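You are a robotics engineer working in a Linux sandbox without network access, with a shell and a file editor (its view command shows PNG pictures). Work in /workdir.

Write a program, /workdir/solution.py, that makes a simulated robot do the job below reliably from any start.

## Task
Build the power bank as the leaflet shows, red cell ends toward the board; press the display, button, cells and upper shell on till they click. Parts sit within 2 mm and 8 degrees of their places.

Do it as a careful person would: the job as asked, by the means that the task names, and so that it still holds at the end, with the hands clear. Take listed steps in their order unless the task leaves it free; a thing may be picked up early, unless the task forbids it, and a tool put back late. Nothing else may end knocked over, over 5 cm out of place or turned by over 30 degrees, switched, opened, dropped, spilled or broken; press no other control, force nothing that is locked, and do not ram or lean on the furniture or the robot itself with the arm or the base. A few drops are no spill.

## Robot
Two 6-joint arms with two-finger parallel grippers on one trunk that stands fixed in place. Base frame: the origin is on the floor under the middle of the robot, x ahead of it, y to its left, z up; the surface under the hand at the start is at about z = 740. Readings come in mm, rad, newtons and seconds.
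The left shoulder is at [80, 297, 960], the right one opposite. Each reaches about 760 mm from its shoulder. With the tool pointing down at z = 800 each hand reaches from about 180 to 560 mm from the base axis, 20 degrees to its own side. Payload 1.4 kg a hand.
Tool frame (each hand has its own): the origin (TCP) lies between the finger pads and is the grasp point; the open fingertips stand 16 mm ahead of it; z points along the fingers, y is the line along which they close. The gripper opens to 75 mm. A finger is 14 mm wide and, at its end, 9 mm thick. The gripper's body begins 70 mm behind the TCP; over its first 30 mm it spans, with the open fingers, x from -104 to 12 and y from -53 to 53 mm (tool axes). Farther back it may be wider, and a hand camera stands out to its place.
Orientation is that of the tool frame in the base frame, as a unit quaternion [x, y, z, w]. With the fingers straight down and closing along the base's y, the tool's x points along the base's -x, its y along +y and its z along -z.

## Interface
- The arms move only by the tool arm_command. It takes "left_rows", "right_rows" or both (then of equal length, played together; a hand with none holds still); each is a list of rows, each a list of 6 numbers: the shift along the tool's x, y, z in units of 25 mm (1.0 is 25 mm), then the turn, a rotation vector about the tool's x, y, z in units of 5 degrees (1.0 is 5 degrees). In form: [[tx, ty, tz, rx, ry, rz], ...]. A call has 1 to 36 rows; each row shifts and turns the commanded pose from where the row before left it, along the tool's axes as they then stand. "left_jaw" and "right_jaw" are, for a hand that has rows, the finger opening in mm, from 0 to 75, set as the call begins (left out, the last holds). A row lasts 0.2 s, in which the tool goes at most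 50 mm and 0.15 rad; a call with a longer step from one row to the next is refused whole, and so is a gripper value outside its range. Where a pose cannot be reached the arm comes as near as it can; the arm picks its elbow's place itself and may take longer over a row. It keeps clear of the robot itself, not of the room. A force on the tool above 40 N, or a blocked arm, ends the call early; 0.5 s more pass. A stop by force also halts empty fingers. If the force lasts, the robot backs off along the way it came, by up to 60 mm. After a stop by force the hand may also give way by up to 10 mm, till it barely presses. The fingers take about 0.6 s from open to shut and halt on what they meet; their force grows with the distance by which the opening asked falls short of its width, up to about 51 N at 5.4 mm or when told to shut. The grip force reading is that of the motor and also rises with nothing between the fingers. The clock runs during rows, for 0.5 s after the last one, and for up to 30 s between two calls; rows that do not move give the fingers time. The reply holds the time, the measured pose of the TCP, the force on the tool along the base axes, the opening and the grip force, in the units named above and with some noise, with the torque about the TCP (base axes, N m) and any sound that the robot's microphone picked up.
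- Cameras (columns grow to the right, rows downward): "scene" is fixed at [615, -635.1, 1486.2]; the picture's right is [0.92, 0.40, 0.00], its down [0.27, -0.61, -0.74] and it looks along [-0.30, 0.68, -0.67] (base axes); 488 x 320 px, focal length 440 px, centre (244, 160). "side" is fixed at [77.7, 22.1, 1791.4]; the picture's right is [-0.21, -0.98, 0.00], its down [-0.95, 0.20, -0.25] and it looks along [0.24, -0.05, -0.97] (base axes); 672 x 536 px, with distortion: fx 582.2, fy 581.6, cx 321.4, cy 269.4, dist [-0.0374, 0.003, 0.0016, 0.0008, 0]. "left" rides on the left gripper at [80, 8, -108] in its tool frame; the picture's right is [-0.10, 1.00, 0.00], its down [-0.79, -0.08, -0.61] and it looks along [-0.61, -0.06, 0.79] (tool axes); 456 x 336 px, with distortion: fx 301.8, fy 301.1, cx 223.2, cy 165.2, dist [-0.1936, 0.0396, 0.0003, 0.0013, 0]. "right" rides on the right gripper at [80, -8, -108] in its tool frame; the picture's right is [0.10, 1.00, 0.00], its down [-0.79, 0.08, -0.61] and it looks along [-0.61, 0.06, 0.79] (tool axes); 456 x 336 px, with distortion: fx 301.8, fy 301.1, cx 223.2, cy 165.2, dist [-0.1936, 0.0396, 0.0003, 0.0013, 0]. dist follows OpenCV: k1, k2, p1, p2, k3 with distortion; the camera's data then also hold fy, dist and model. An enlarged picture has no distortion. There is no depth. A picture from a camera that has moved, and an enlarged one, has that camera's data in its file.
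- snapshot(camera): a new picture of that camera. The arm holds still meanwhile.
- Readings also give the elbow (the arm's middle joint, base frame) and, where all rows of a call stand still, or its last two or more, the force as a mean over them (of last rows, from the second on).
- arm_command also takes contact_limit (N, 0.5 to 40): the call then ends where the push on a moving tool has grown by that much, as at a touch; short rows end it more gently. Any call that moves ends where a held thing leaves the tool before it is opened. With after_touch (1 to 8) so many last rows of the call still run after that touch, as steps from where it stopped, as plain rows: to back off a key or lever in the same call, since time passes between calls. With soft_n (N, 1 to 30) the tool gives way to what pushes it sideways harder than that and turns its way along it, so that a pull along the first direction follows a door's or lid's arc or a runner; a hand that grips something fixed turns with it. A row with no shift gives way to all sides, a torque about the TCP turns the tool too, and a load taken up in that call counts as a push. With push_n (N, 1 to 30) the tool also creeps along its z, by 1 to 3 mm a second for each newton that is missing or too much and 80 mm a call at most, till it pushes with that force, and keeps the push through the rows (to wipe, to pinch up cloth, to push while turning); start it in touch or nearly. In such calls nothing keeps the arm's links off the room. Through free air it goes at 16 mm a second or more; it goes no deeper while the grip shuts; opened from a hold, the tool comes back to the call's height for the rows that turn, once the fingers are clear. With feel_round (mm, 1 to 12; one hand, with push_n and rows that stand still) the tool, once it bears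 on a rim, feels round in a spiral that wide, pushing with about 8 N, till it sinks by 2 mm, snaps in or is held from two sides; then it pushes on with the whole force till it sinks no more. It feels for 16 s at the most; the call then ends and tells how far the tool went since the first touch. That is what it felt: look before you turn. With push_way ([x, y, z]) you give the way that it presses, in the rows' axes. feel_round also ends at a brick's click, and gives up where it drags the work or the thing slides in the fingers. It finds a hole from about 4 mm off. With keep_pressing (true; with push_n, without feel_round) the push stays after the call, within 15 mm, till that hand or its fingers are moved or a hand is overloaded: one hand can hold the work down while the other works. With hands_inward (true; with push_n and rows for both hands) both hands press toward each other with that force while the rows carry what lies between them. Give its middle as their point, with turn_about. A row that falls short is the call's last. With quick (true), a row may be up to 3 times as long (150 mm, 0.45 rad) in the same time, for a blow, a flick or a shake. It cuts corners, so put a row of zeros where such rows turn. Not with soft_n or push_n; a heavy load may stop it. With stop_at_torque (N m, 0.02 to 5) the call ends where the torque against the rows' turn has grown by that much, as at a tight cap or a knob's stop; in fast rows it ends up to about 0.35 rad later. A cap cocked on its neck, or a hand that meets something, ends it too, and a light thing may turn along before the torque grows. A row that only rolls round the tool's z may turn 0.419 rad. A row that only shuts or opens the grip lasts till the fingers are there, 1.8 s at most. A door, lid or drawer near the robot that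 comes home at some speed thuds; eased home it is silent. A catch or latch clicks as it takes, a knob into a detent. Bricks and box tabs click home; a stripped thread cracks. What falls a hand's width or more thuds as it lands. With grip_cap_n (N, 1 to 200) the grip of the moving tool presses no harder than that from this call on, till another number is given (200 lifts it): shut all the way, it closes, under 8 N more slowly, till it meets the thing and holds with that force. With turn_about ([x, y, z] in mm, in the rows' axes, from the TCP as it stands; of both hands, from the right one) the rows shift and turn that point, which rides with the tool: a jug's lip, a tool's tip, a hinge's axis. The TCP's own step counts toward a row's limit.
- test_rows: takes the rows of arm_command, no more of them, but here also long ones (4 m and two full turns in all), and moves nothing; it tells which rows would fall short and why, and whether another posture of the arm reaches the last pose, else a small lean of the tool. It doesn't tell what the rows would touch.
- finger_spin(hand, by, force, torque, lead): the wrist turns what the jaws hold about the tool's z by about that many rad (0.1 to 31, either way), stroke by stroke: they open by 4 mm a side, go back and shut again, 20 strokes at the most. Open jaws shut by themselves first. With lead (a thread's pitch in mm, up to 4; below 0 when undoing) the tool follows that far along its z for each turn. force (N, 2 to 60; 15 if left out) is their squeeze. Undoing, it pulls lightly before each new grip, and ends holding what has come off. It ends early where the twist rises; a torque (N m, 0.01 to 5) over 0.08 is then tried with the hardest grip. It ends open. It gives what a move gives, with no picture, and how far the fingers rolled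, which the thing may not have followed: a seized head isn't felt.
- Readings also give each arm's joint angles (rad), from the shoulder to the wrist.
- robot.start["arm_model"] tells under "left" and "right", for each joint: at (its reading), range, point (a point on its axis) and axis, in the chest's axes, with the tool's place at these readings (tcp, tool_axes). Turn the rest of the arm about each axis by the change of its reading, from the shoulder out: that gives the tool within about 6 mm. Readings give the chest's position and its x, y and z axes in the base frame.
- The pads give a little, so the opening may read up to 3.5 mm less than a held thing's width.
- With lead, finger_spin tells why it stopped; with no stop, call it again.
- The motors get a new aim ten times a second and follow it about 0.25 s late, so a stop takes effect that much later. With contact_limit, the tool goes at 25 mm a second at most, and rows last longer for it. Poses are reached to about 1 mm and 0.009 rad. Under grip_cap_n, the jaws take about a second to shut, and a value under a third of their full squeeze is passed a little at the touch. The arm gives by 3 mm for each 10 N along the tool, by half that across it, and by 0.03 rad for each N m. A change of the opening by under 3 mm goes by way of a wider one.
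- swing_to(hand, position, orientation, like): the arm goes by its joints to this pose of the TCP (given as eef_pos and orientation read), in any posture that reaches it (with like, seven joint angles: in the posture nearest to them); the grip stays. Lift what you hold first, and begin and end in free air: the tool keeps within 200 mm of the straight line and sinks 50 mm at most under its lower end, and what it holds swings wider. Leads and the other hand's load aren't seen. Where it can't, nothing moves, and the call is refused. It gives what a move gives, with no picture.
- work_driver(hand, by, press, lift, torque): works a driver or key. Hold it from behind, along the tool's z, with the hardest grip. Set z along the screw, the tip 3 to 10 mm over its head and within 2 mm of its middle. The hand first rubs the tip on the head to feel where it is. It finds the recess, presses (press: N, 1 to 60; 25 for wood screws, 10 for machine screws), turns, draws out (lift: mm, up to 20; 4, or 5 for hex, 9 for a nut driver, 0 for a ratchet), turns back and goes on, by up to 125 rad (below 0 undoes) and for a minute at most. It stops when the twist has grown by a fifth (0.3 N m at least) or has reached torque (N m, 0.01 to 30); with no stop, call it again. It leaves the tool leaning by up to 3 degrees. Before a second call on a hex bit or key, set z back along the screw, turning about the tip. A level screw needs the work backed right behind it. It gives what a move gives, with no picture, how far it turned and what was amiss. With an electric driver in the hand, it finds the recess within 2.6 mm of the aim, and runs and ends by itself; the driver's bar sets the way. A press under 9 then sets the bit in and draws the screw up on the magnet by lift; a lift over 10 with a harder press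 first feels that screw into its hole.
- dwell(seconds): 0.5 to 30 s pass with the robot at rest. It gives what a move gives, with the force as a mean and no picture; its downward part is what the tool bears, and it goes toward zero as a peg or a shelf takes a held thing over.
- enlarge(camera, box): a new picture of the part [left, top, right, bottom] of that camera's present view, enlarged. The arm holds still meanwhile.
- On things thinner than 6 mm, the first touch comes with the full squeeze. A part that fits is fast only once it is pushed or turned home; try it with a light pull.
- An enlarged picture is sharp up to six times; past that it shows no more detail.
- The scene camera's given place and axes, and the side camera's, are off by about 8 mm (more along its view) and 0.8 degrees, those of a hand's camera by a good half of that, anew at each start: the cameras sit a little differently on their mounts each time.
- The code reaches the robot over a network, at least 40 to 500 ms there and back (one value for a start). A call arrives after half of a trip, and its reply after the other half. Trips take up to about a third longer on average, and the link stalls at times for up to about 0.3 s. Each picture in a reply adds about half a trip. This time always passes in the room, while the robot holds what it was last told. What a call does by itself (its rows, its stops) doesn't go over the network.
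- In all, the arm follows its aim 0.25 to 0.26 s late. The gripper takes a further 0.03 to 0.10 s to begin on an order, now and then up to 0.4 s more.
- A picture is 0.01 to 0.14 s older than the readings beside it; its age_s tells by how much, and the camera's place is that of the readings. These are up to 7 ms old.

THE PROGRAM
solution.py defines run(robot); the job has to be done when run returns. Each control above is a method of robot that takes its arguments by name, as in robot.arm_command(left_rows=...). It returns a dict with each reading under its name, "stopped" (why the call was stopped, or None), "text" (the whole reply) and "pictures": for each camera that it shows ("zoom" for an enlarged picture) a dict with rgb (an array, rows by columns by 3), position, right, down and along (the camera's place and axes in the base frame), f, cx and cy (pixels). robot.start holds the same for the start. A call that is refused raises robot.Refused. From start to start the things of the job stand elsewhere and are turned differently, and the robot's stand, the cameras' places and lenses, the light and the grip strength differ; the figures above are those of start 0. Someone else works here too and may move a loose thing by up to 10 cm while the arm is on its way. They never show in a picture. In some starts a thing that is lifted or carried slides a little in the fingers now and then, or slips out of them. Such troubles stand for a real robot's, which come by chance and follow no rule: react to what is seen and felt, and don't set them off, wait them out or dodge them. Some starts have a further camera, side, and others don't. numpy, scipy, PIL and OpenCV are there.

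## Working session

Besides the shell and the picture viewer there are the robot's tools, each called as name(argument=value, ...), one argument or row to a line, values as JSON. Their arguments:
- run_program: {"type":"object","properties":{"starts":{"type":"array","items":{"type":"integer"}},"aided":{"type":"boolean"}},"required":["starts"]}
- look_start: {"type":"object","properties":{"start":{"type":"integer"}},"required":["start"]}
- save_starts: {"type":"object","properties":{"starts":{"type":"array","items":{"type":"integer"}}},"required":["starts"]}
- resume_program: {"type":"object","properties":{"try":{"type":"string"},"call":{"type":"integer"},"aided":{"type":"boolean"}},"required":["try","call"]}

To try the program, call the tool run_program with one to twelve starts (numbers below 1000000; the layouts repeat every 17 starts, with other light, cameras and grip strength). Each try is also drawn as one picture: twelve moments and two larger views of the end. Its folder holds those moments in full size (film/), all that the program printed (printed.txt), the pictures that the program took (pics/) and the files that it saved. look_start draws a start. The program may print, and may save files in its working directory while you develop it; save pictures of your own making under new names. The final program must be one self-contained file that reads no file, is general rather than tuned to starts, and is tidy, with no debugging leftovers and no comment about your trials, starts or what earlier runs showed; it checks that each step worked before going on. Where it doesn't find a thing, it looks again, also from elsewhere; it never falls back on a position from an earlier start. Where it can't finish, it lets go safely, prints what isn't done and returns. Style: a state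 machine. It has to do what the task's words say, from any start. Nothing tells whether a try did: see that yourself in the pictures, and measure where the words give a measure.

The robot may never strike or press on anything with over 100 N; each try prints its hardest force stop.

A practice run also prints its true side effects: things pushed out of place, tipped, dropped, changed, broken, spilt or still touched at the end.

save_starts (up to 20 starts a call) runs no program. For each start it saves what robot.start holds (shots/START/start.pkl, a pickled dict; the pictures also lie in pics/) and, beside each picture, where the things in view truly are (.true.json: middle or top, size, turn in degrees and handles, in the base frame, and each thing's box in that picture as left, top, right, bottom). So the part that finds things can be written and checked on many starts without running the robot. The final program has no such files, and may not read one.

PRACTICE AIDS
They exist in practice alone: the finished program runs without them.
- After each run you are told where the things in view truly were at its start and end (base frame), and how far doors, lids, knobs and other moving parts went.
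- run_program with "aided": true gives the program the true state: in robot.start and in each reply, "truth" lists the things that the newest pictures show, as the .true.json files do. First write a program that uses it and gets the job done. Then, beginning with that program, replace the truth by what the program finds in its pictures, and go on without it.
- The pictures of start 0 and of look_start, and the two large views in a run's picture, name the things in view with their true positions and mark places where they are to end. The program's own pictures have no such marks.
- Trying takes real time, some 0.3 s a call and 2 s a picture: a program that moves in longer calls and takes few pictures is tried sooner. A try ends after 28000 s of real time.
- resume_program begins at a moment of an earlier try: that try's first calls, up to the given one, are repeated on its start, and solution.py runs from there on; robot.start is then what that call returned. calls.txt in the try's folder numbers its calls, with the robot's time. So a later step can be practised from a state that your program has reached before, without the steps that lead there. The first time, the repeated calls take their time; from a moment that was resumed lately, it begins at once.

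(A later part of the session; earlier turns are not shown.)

run_program(
  starts=[0,1,4,5,6,7,8,11,15,16],
)

```text
start 0: the program ran to its end; ended at 1551 s after 629 calls; force stops 0; side effects: none; picture: runs/019_start0/film.png
truly, at the start (base frame, mm): white lower shell middle [291.0, -83.0, 747.0], turned -114.0 degrees; black contact bar middle [553.0, 36.0, 744.0], turned 0.0 degrees; yellow torch module middle [435.0, 43.0, 751.0], turned 63.0 degrees; green charger board middle [380.0, 233.0, 746.0], turned -154.0 degrees; blue charge display middle [491.0, -74.0, 750.0], turned 47.0 degrees; red button cap middle [223.0, 167.0, 748.0], turned -58.0 degrees; purple cell middle [290.0, 221.0, 749.0], turned 165.0 degrees; purple cell middle [381.0, 158.0, 751.0], turned -175.0 degrees; purple cell middle [511.0, 203.0, 752.0], turned -150.0 degrees; purple cell middle [272.0, 325.0, 749.0], turned -97.0 degrees; grey upper shell middle [329.0, 409.0, 748.0], turned -6.0 degrees; red test lead middle [320.0, -360.0, 743.0]; red banana plug middle [430.0, -392.0, 745.0], turned -90.0 degrees; black banana plug middle [430.0, -458.0, 745.0], turned -90.0 degrees; red banana plug middle [430.0, -328.0, 745.0], turned -90.0 degrees
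truly, at the end (base frame, mm): white lower shell middle [277.0, -76.0, 747.0], turned -108.0 degrees; black contact bar middle [280.0, -67.0, 750.0], turned 72.0 degrees; yellow torch module middle [303.0, 5.0, 751.0], turned -108.0 degrees; green charger board middle [253.0, -149.0, 749.0], turned -108.0 degrees; blue charge display middle [249.0, -140.0, 754.0], turned 73.0 degrees; red button cap middle [268.0, -146.0, 757.0], turned 71.0 degrees; purple cell middle [301.0, -37.0, 752.0], turned -108.0 degrees; purple cell middle [279.0, -105.0, 752.0], turned -108.0 degrees; purple cell middle [258.0, -98.0, 752.0], turned -108.0 degrees; purple cell middle [280.0, -30.0, 752.0], turned -108.0 degrees; grey upper shell middle [277.0, -76.0, 755.0], turned -108.0 degrees; red test lead middle [320.0, -360.0, 743.0]; red banana plug middle [430.0, -328.0, 745.0], turned -90.0 degrees
The power bank is built.

start 1: the program ran to its end; ended at 1644 s after 724 calls; force stops 0; side effects: none; picture: runs/019_start1/film.png
truly, at the start (base frame, mm): white lower shell middle [349.0, -147.0, 747.0], turned -82.0 degrees; black contact bar middle [502.0, 121.0, 751.0], turned -130.0 degrees; yellow torch module middle [544.0, 15.0, 751.0], turned -92.0 degrees; green charger board middle [604.0, -37.0, 746.0], turned -24.0 degrees; blue charge display middle [598.0, 15.0, 749.0], turned 51.0 degrees; red button cap middle [548.0, 122.0, 751.0], turned -168.0 degrees; purple cell middle [369.0, 188.0, 749.0], turned -71.0 degrees; purple cell middle [382.0, 56.0, 749.0], turned -103.0 degrees; purple cell middle [422.0, 193.0, 749.0], turned -91.0 degrees; purple cell middle [313.0, 126.0, 749.0], turned -104.0 degrees; grey upper shell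 middle [417.0, 357.0, 748.0], turned 21.0 degrees; red test lead middle [370.0, -410.0, 743.0]; red banana plug middle [480.0, -378.0, 745.0], turned -90.0 degrees
truly, at the end (base frame, mm): white lower shell middle [347.0, -149.0, 747.0], turned -82.0 degrees; black contact bar middle [346.0, -140.0, 750.0], turned 99.0 degrees; yellow torch module middle [335.0, -65.0, 751.0], turned -82.0 degrees; green charger board middle [357.0, -224.0, 749.0], turned -82.0 degrees; blue charge display middle [349.0, -218.0, 754.0], turned -82.0 degrees; red button cap middle [369.0, -215.0, 757.0], turned 50.0 degrees; purple cell middle [352.0, -103.0, 752.0], turned -82.0 degrees; purple cell middle [330.0, -106.0, 752.0], turned -82.0 degrees; purple cell middle [362.0, -174.0, 752.0], turned -82.0 degrees; purple cell middle [340.0, -177.0, 752.0], turned -82.0 degrees; grey upper shell middle [347.0, -149.0, 755.0], turned -82.0 degrees; red test lead middle [370.0, -410.0, 743.0]
The power bank is built.

start 4: the program ran to its end; ended at 1006 s after 489 calls; force stops 0; side effects: none; picture: runs/019_start4/film.png
truly, at the start (base frame, mm): white lower shell middle [429.0, 41.0, 747.0], turned -131.0 degrees; black contact bar middle [477.0, -11.0, 751.0], turned 106.0 degrees; yellow torch module middle [300.0, -179.0, 748.0], turned 48.0 degrees; green charger board middle [458.0, -85.0, 747.0], turned -76.0 degrees; blue charge display middle [649.0, -68.0, 747.0], turned 169.0 degrees; red button cap middle [360.0, -63.0, 748.0], turned 35.0 degrees; purple cell middle [503.0, 203.0, 749.0], turned 100.0 degrees; purple cell middle [700.0, 50.0, 752.0], turned 51.0 degrees; purple cell middle [588.0, -96.0, 752.0], turned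 -108.0 degrees; purple cell middle [273.0, -24.0, 749.0], turned 87.0 degrees; grey upper shell middle [657.0, 209.0, 748.0], turned 147.0 degrees; red banana plug middle [213.0, -324.0, 745.0], turned -135.0 degrees; red test lead middle [113.0, -269.0, 743.0]; red banana plug middle [168.0, -369.0, 745.0], turned -135.0 degrees; leaflet middle [721.0, -208.0, 873.0], turned -129.0 degrees
truly, at the end (base frame, mm): white lower shell middle [436.0, 44.0, 747.0], turned -132.0 degrees; black contact bar middle [442.0, 50.0, 750.0], turned -133.0 degrees; yellow torch module middle [493.0, 108.0, 751.0], turned -132.0 degrees; green charger board middle [385.0, -13.0, 749.0], turned -132.0 degrees; blue charge display middle [385.0, -3.0, 754.0], turned -131.0 degrees; red button cap middle [400.0, -17.0, 757.0], turned -97.0 degrees; purple cell middle [410.0, 31.0, 752.0], turned -132.0 degrees; purple cell middle [700.0, 50.0, 752.0], turned 51.0 degrees; purple cell middle [474.0, 70.0, 752.0], turned -132.0 degrees; purple cell middle [457.0, 85.0, 752.0], turned -132.0 degrees; grey upper shell middle [657.0, 209.0, 748.0], turned 147.0 degrees; red banana plug middle [213.0, -324.0, 745.0], turned -135.0 degrees; red banana plug middle [168.0, -369.0, 745.0], turned -135.0 degrees
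Not done, as the cell is out of reach. Still to be fitted: cell, upper shell.

start 5: the program ran to its end; ended at 1426 s after 636 calls; force stops 0; side effects: none; picture: runs/019_start5/film.png
truly, at the start (base frame, mm): white lower shell middle [339.0, 1.0, 747.0], turned 75.0 degrees; black contact bar middle [260.0, -150.0, 748.0], turned -30.0 degrees; yellow torch module middle [539.0, -29.0, 751.0], turned -134.0 degrees; green charger board middle [388.0, -184.0, 751.0], turned -36.0 degrees; blue charge display middle [650.0, 51.0, 750.0], turned 99.0 degrees; red button cap middle [280.0, -266.0, 748.0], turned -46.0 degrees; purple cell middle [478.0, -177.0, 752.0], turned -71.0 degrees; purple cell middle [412.0, 132.0, 749.0], turned 76.0 degrees; purple cell middle [492.0, -110.0, 752.0], turned -47.0 degrees; purple cell middle [491.0, -306.0, 749.0], turned 137.0 degrees; grey upper shell middle [565.0, 208.0, 748.0], turned 45.0 degrees; red banana plug middle [213.0, -324.0, 745.0], turned -135.0 degrees; red test lead middle [113.0, -269.0, 743.0]; red banana plug middle [168.0, -369.0, 745.0], turned -135.0 degrees; leaflet middle [754.0, -164.0, 873.0], turned -145.0 degrees
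truly, at the end (base frame, mm): white lower shell middle [354.0, 3.0, 747.0], turned 74.0 degrees; black contact bar middle [351.0, -6.0, 750.0], turned -106.0 degrees; yellow torch module middle [330.0, -79.0, 751.0], turned 74.0 degrees; green charger board middle [376.0, 77.0, 749.0], turned 74.0 degrees; blue charge display middle [380.0, 68.0, 754.0], turned 74.0 degrees; red button cap middle [361.0, 73.0, 757.0], turned -35.0 degrees; purple cell middle [352.0, -43.0, 752.0], turned 74.0 degrees; purple cell middle [330.0, -37.0, 752.0], turned 74.0 degrees; purple cell middle [372.0, 26.0, 752.0], turned 74.0 degrees; purple cell middle [350.0, 32.0, 752.0], turned 74.0 degrees; grey upper shell middle [354.0, 3.0, 755.0], turned 74.0 degrees; red banana plug middle [213.0, -324.0, 745.0], turned -135.0 degrees; red banana plug middle [168.0, -369.0, 745.0], turned -135.0 degrees
The power bank is built.

start 6: the program ran to its end; ended at 80 s after 85 calls; force stops 0; side effects: none; picture: runs/019_start6/film.png
truly, at the start (base frame, mm): white lower shell middle [436.0, 67.0, 747.0], turned 90.0 degrees; black contact bar middle [701.0, 23.0, 750.0], turned -71.0 degrees; yellow torch module middle [703.0, 143.0, 748.0], turned -48.0 degrees; green charger board middle [524.0, -189.0, 744.0], turned 149.0 degrees; blue charge display middle [498.0, -98.0, 747.0], turned 129.0 degrees; red button cap middle [604.0, 210.0, 751.0], turned 13.0 degrees; purple cell middle [478.0, 252.0, 749.0], turned -17.0 degrees; purple cell middle [638.0, -42.0, 752.0], turned -57.0 degrees; purple cell middle [670.0, 230.0, 752.0], turned -51.0 degrees; purple cell middle [522.0, 68.0, 751.0], turned 47.0 degrees; grey upper shell middle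 [513.0, 384.0, 748.0], turned 34.0 degrees; red test lead middle [470.0, -360.0, 743.0]; red banana plug middle [580.0, -392.0, 745.0], turned -90.0 degrees; black banana plug middle [580.0, -458.0, 745.0], turned -90.0 degrees; red banana plug middle [580.0, -328.0, 745.0], turned -90.0 degrees
truly, at the end (base frame, mm): white lower shell middle [436.0, 67.0, 747.0], turned 90.0 degrees; black contact bar middle [701.0, 23.0, 750.0], turned -71.0 degrees; yellow torch module middle [703.0, 143.0, 748.0], turned -48.0 degrees; green charger board middle [524.0, -189.0, 744.0], turned 149.0 degrees; blue charge display middle [498.0, -98.0, 747.0], turned 129.0 degrees; red button cap middle [604.0, 210.0, 751.0], turned 13.0 degrees; purple cell middle [478.0, 252.0, 749.0], turned -17.0 degrees; purple cell middle [638.0, -42.0, 752.0], turned -57.0 degrees; purple cell middle [670.0, 230.0, 752.0], turned -51.0 degrees; purple cell middle [522.0, 68.0, 751.0], turned 47.0 degrees; grey upper shell middle [513.0, 384.0, 748.0], turned 34.0 degrees
Not done, as the torch is out of reach. Still to be fitted: torch, contact bar, board, display, button, cell, cell, cell, cell, upper shell.

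start 7: the program ran to its end; ended at 113 s after 109 calls; force stops 0; side effects: none; picture: runs/019_start7/film.png
truly, at the start (base frame, mm): white lower shell middle [465.0, 50.0, 747.0], turned 136.0 degrees; black contact bar middle [347.0, -94.0, 748.0], turned -102.0 degrees; yellow torch module middle [321.0, -12.0, 748.0], turned 81.0 degrees; green charger board middle [383.0, 15.0, 744.0], turned -40.0 degrees; blue charge display middle [383.0, -263.0, 750.0], turned 126.0 degrees; red button cap middle [349.0, -393.0, 748.0], turned -60.0 degrees; purple cell middle [566.0, 40.0, 751.0], turned 119.0 degrees; purple cell middle [285.0, -176.0, 749.0], turned -12.0 degrees; purple cell middle [500.0, -141.0, 752.0], turned -65.0 degrees; purple cell middle [698.0, 142.0, 749.0], turned -49.0 degrees; grey upper shell middle [555.0, 165.0, 748.0], turned 43.0 degrees; red banana plug middle [213.0, -394.0, 745.0], turned -135.0 degrees; red test lead middle [113.0, -340.0, 743.0]; red banana plug middle [168.0, -440.0, 745.0], turned -135.0 degrees; black banana plug middle [121.0, -486.0, 745.0], turned -135.0 degrees; leaflet middle [759.0, -259.0, 873.0], turned -148.0 degrees
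truly, at the end (base frame, mm): white lower shell middle [465.0, 50.0, 747.0], turned 136.0 degrees; black contact bar middle [347.0, -94.0, 748.0], turned -102.0 degrees; yellow torch module middle [321.0, -12.0, 748.0], turned 81.0 degrees; green charger board middle [383.0, 15.0, 744.0], turned -40.0 degrees; blue charge display middle [383.0, -263.0, 750.0], turned 126.0 degrees; red button cap middle [349.0, -393.0, 748.0], turned -60.0 degrees; purple cell middle [566.0, 40.0, 751.0], turned 119.0 degrees; purple cell middle [285.0, -176.0, 749.0], turned -12.0 degrees; purple cell middle [500.0, -141.0, 752.0], turned -65.0 degrees; purple cell middle [698.0, 142.0, 749.0], turned -49.0 degrees; grey upper shell middle [555.0, 165.0, 748.0], turned 43.0 degrees; red banana plug middle [213.0, -394.0, 745.0], turned -135.0 degrees
Not done, as the lower shell is out of reach. Still to be fitted: torch, contact bar, board, display, button, cell, cell, cell, cell, upper shell.

start 8: the program ran to its end; ended at 489 s after 318 calls; force stops 0; side effects: none; picture: runs/019_start8/film.png
truly, at the start (base frame, mm): white lower shell middle [281.0, 8.0, 747.0], turned 138.0 degrees; black contact bar middle [430.0, 59.0, 751.0], turned -163.0 degrees; yellow torch module middle [487.0, 1.0, 751.0], turned -129.0 degrees; green charger board middle [275.0, -132.0, 744.0], turned 92.0 degrees; blue charge display middle [549.0, -37.0, 749.0], turned 136.0 degrees; red button cap middle [548.0, 22.0, 744.0], turned 92.0 degrees; purple cell middle [328.0, 174.0, 749.0], turned 116.0 degrees; purple cell middle [224.0, 181.0, 749.0], turned 68.0 degrees; purple cell middle [528.0, 177.0, 752.0], turned 120.0 degrees; purple cell middle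 [457.0, 354.0, 749.0], turned 80.0 degrees; grey upper shell middle [322.0, 347.0, 748.0], turned 146.0 degrees; red test lead middle [320.0, -410.0, 743.0]; red banana plug middle [430.0, -378.0, 745.0], turned -90.0 degrees; red banana plug middle [430.0, -442.0, 745.0], turned -90.0 degrees
truly, at the end (base frame, mm): white lower shell middle [277.0, 10.0, 747.0], turned 138.0 degrees; black contact bar middle [275.0, 11.0, 754.0], turned 48.0 degrees; yellow torch module middle [341.0, -47.0, 751.0], turned 138.0 degrees; green charger board middle [275.0, -132.0, 744.0], turned 92.0 degrees; blue charge display middle [549.0, -37.0, 749.0], turned 136.0 degrees; red button cap middle [548.0, 22.0, 744.0], turned 92.0 degrees; purple cell middle [328.0, 174.0, 749.0], turned 116.0 degrees; purple cell middle [224.0, 181.0, 749.0], turned 68.0 degrees; purple cell middle [528.0, 177.0, 752.0], turned 120.0 degrees; purple cell middle [457.0, 354.0, 749.0], turned 80.0 degrees; grey upper shell middle [322.0, 347.0, 748.0], turned 146.0 degrees
Interrupted: the left arm was stopped: stopped in row 19 (left hand): the held thing left the tool; the commanded pose is now the measured one
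Not done, as the contact bar was not found. Still to be fitted: contact bar, board, display, button, cell, cell, cell, cell, upper shell.

start 11: the program ran to its end; ended at 1790 s after 689 calls; force stops 0; side effects: none; picture: runs/019_start11/film.png
truly, at the start (base frame, mm): white lower shell middle [434.0, 11.0, 747.0], turned -134.0 degrees; black contact bar middle [678.0, -113.0, 748.0], turned -10.0 degrees; yellow torch module middle [323.0, -88.0, 748.0], turned 55.0 degrees; green charger board middle [553.0, -222.0, 746.0], turned 104.0 degrees; blue charge display middle [478.0, -77.0, 750.0], turned -40.0 degrees; red button cap middle [598.0, -81.0, 751.0], turned 119.0 degrees; purple cell middle [615.0, -146.0, 752.0], turned -145.0 degrees; purple cell middle [385.0, -291.0, 752.0], turned -174.0 degrees; purple cell middle [556.0, 125.0, 749.0], turned -134.0 degrees; purple cell middle [465.0, -207.0, 752.0], turned 53.0 degrees; grey upper shell middle [508.0, 187.0, 748.0], turned -133.0 degrees; red banana plug middle [213.0, -394.0, 745.0], turned -135.0 degrees; red banana plug middle [168.0, -440.0, 745.0], turned -135.0 degrees; wiring chart middle [292.0, -802.0, 873.0], turned -135.0 degrees; red test lead middle [113.0, -340.0, 743.0]
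truly, at the end (base frame, mm): white lower shell middle [447.0, 4.0, 747.0], turned -140.0 degrees; black contact bar middle [454.0, 10.0, 750.0], turned 40.0 degrees; yellow torch module middle [513.0, 59.0, 751.0], turned -140.0 degrees; green charger board middle [389.0, -45.0, 749.0], turned -141.0 degrees; blue charge display middle [391.0, -35.0, 754.0], turned 39.0 degrees; red button cap middle [403.0, -51.0, 757.0], turned 147.0 degrees; purple cell middle [434.0, -22.0, 752.0], turned -140.0 degrees; purple cell middle [420.0, -5.0, 752.0], turned -140.0 degrees; purple cell middle [475.0, 41.0, 752.0], turned -140.0 degrees; purple cell middle [489.0, 24.0, 752.0], turned -140.0 degrees; grey upper shell middle [447.0, 4.0, 755.0], turned -140.0 degrees; red banana plug middle [213.0, -394.0, 745.0], turned -135.0 degrees; red test lead middle [113.0, -340.0, 743.0]; red banana plug middle [168.0, -440.0, 745.0], turned -135.0 degrees
The power bank is built.

start 15: the program ran to its end; ended at 221 s after 144 calls; force stops 0; side effects: none; picture: runs/019_start15/film.png
truly, at the start (base frame, mm): white lower shell middle [491.0, 150.0, 747.0], turned 85.0 degrees; black contact bar middle [704.0, -41.0, 750.0], turned -45.0 degrees; yellow torch module middle [489.0, 2.0, 748.0], turned -134.0 degrees; green charger board middle [606.0, 48.0, 747.0], turned -80.0 degrees; blue charge display middle [595.0, 142.0, 750.0], turned 130.0 degrees; red button cap middle [639.0, 110.0, 751.0], turned -109.0 degrees; purple cell middle [547.0, 432.0, 749.0], turned -97.0 degrees; purple cell middle [503.0, -78.0, 749.0], turned -13.0 degrees; purple cell middle [393.0, 276.0, 749.0], turned 41.0 degrees; purple cell middle [409.0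, 191.0, 749.0], turned 74.0 degrees; grey upper shell middle [412.0, 424.0, 748.0], turned 118.0 degrees; red test lead middle [470.0, -310.0, 743.0]; red banana plug middle [579.0, -342.0, 745.0], turned -90.0 degrees; black banana plug middle [580.0, -408.0, 745.0], turned -90.0 degrees; red banana plug middle [579.0, -278.0, 745.0], turned -90.0 degrees
truly, at the end (base frame, mm): white lower shell middle [488.0, 150.0, 747.0], turned 85.0 degrees; black contact bar middle [704.0, -41.0, 750.0], turned -45.0 degrees; yellow torch module middle [482.0, 65.0, 751.0], turned 85.0 degrees; green charger board middle [606.0, 48.0, 747.0], turned -80.0 degrees; blue charge display middle [595.0, 142.0, 750.0], turned 130.0 degrees; red button cap middle [639.0, 110.0, 751.0], turned -109.0 degrees; purple cell middle [547.0, 432.0, 749.0], turned -97.0 degrees; purple cell middle [503.0, -78.0, 749.0], turned -13.0 degrees; purple cell middle [393.0, 276.0, 749.0], turned 41.0 degrees; purple cell middle [409.0, 191.0, 749.0], turned 74.0 degrees; grey upper shell middle [412.0, 424.0, 748.0], turned 118.0 degrees; red test lead middle [470.0, -310.0, 743.0]
Not done, as the contact bar is out of reach. Still to be fitted: contact bar, board, display, button, cell, cell, cell, cell, upper shell.

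start 16: the program ran to its end; ended at 1922 s after 810 calls; force stops 0; side effects: none; picture: runs/019_start16/film.png
truly, at the start (base frame, mm): white lower shell middle [275.0, -23.0, 747.0], turned -101.0 degrees; black contact bar middle [421.0, -160.0, 742.0], turned 79.0 degrees; yellow torch module middle [203.0, 141.0, 748.0], turned 102.0 degrees; green charger board middle [533.0, 82.0, 744.0], turned -164.0 degrees; blue charge display middle [494.0, 185.0, 749.0], turned -108.0 degrees; red button cap middle [249.0, 158.0, 748.0], turned -49.0 degrees; purple cell middle [462.0, 87.0, 752.0], turned 79.0 degrees; purple cell middle [305.0, -156.0, 749.0], turned -165.0 degrees; purple cell middle [273.0, 145.0, 749.0], turned 107.0 degrees; purple cell middle [484.0, -199.0, 749.0], turned 2.0 degrees; grey upper shell middle [301.0, 327.0, 748.0], turned 44.0 degrees; red test lead middle [270.0, -360.0, 743.0]; red banana plug middle [379.0, -392.0, 745.0], turned -90.0 degrees; red banana plug middle [379.0, -328.0, 745.0], turned -90.0 degrees; black banana plug middle [380.0, -458.0, 745.0], turned -90.0 degrees
truly, at the end (base frame, mm): white lower shell middle [276.0, -21.0, 747.0], turned -101.0 degrees; black contact bar middle [277.0, -12.0, 750.0], turned -101.0 degrees; yellow torch module middle [292.0, 62.0, 751.0], turned -101.0 degrees; green charger board middle [261.0, -96.0, 749.0], turned -101.0 degrees; blue charge display middle [255.0, -88.0, 754.0], turned -102.0 degrees; red button cap middle [283.0, 205.0, 748.0], turned -51.0 degrees; purple cell middle [462.0, 87.0, 752.0], turned 79.0 degrees; purple cell middle [305.0, -156.0, 749.0], turned -165.0 degrees; purple cell middle [275.0, 145.0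, 749.0], turned 106.0 degrees; purple cell middle [484.0, -199.0, 749.0], turned 2.0 degrees; grey upper shell middle [264.0, 279.0, 748.0], turned 44.0 degrees; red banana plug middle [379.0, -328.0, 745.0], turned -90.0 degrees; red test lead middle [270.0, -360.0, 743.0]; red banana plug middle [379.0, -392.0, 745.0], turned -90.0 degrees
Not done, as the button did not go in. Still to be fitted: button, cell, cell, cell, cell, upper shell.
```

```bash
cd /workdir; cat dev/replay.py; for s in 6 7 15 4; do grep "MOVE" runs/019_start$s/notes.txt | tail -1;  grep offsets runs/019_start$s/notes.txt; done; grep real runs/019*/notes.txt | awk '{printf "%s %s; ",$1,$4}' | sed 's/runs.019_start//g;s/.notes.txt//g'
```

```text
"""replay(folder): runs that folder's solution.py (or given source) on its recorded replies; returns its globals."""
import pickle,os,sys,glob,numpy as np
from PIL import Image
def picfiles(folder):
    start,R=pickle.load(open(folder+'/replies.pkl','rb'));fs=sorted((f for f in glob.glob(folder+'/pics/*.png') if not os.path.basename(f).startswith('000')),key=lambda f:int(os.path.basename(f).split('_')[0]))
    return dict(zip([n for n,x in enumerate(R,1) if x[0] in('enlarge','snapshot')],fs))
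class Done(BaseException): pass
class Replay:
    class Refused(Exception): pass
    def __init__(s,folder,upto=None):
        s.folder=os.path.abspath(folder);s.start,s.replies=pickle.load(open(folder+'/replies.pkl','rb'));s.n=0;s.files=picfiles(s.folder);s.upto=upto or len(s.replies)
    def __getattr__(s,name):
        def call(**k):
            if s.n>=s.upto: raise Done()
            was,args,r=s.replies[s.n];s.n+=1
            if was=='refused': raise s.Refused(r)
            if was!=name: print('diverged at',s.n,was,name);raise Done()
            r=dict(r,pictures={c:dict(p,rgb=np.array(Image.open(s.files[s.n]).convert('RGB'))) for c,p in r['pictures'].items()})
            return r
        return call
def replay(folder,upto=None,source=None):
    robot=Replay(folder,upto);src=source or open(folder+'/solution.py').read();here=os.getcwd();os.makedirs('/tmp/replay',exist_ok=True);os.chdir('/tmp/replay')
    open('/tmp/replay/src.py','w').write(src);G={'__name__':'builtins'};exec(compile(src,'/tmp/replay/src.py','exec'),G)
    try: G['run'](robot)
    except Done: pass
    finally: os.chdir(here)
    return G
83 MOVE torch left 0 False inf
85 left offsets [-15.0, -13.0, 0.0, -25.0, 35.0, -27.0] sag [-2.6, 1.5, 2.9, -5.6]
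85 right offsets [-22.0, 4.0, -3.0, 51.0, 36.0, 26.0] sag [-8.4, 8.6, 17.9, -7.6]
107 MOVE lower shell left 0 True inf
109 left offsets [0.0, 8.0, -12.0, 30.0, 17.0, 27.0] sag [5.0, 1.7, 0.7, 0.6]
109 right offsets [-14.0, -14.0, 6.0, 12.0, -5.0, -14.0] sag [0.5, 0.3, 0.2, 2.1]
142 MOVE contact bar left 0 True inf
144 left offsets [26.0, 13.0, -13.0, 38.0, -3.0, -36.0] sag [9.9, -9.5, 5.6, -13.7]
144 right offsets [-11.0, -15.0, -1.0, -4.0, -43.0, 17.0] sag [16.3, 3.0, 0.4, 4.5]
487 MOVE cell left 0 True inf
489 left offsets [-12.0, -8.0, 7.0, -65.0, 24.0, -21.0] sag [11.7, -42.7, 4.7, -2.8]
489 right offsets [-16.0, 3.0, -12.0, -0.0, 22.0, -32.0] sag [8.7, -14.2, 26.9, -16.2]
0:629 1110.75; 1:724 1229.92; 11:689 1275.83; 15:144 335.07; 16:810 1284.16; 4:489 845.39; 5:636 1150.33; 6:85 196.26; 7:109 276.34; 8:318 668.06; 
```

```bash
cd /workdir && wc -l src/* && ls dev runs
```

```text
   93 src/10_geom.py
   96 src/20_shapes.py
   95 src/23_kinds.py
   36 src/25_palette.py
  239 src/30_vision.py
   74 src/40_belief.py
  228 src/50_arm.py
  174 src/60_world.py
  216 src/65_search.py
  127 src/70_room.py
  143 src/80_plan.py
  366 src/90_job.py
 1887 total
dev:
P.json
a3.pkl
a3.py
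a4.pkl
a4.py
aided.py
b1.py
b2.py
b3.py
base0.py
build.py
cmds.py
data.py
e1.py
e2.py
e3.py
e4.py
e5.py
e6.py
f1.pkl
f1.py
gather.py
hooks.py
k2.py
k3.py
kin.py
kinds_dev.py
lib.py
map.py
n.sh
ov.py
pal1.py
pal2.py
pal3.py
params.py
rect.py
replay.py
survey_only.py
t1.py
t10.py
t2.py
t3.py
t4.py
t5.py
t6.py
t7.py
t8.py
t9.py
tones.pkl

runs:
002_start0
004_start0
005_start3
006_start14
007_start14
008_start14
009_start14
010_start14
011_start14
012_start4
012_start6
012_start8
013_start17
013_start18
013_start19
013_start20
013_start21
013_start22
013_start23
013_start24
013_start25
014_start14
015_start14
016_start14
017_start26
017_start27
017_start28
017_start29
017_start30
017_start31
017_start32
017_start33
017_start34
017_start35
017_start36
017_start42
018_start14
018_start2
018_start3
018_start9
019_start0
019_start1
019_start11
019_start15
019_start16
019_start4
019_start5
019_start6
019_start7
019_start8
```

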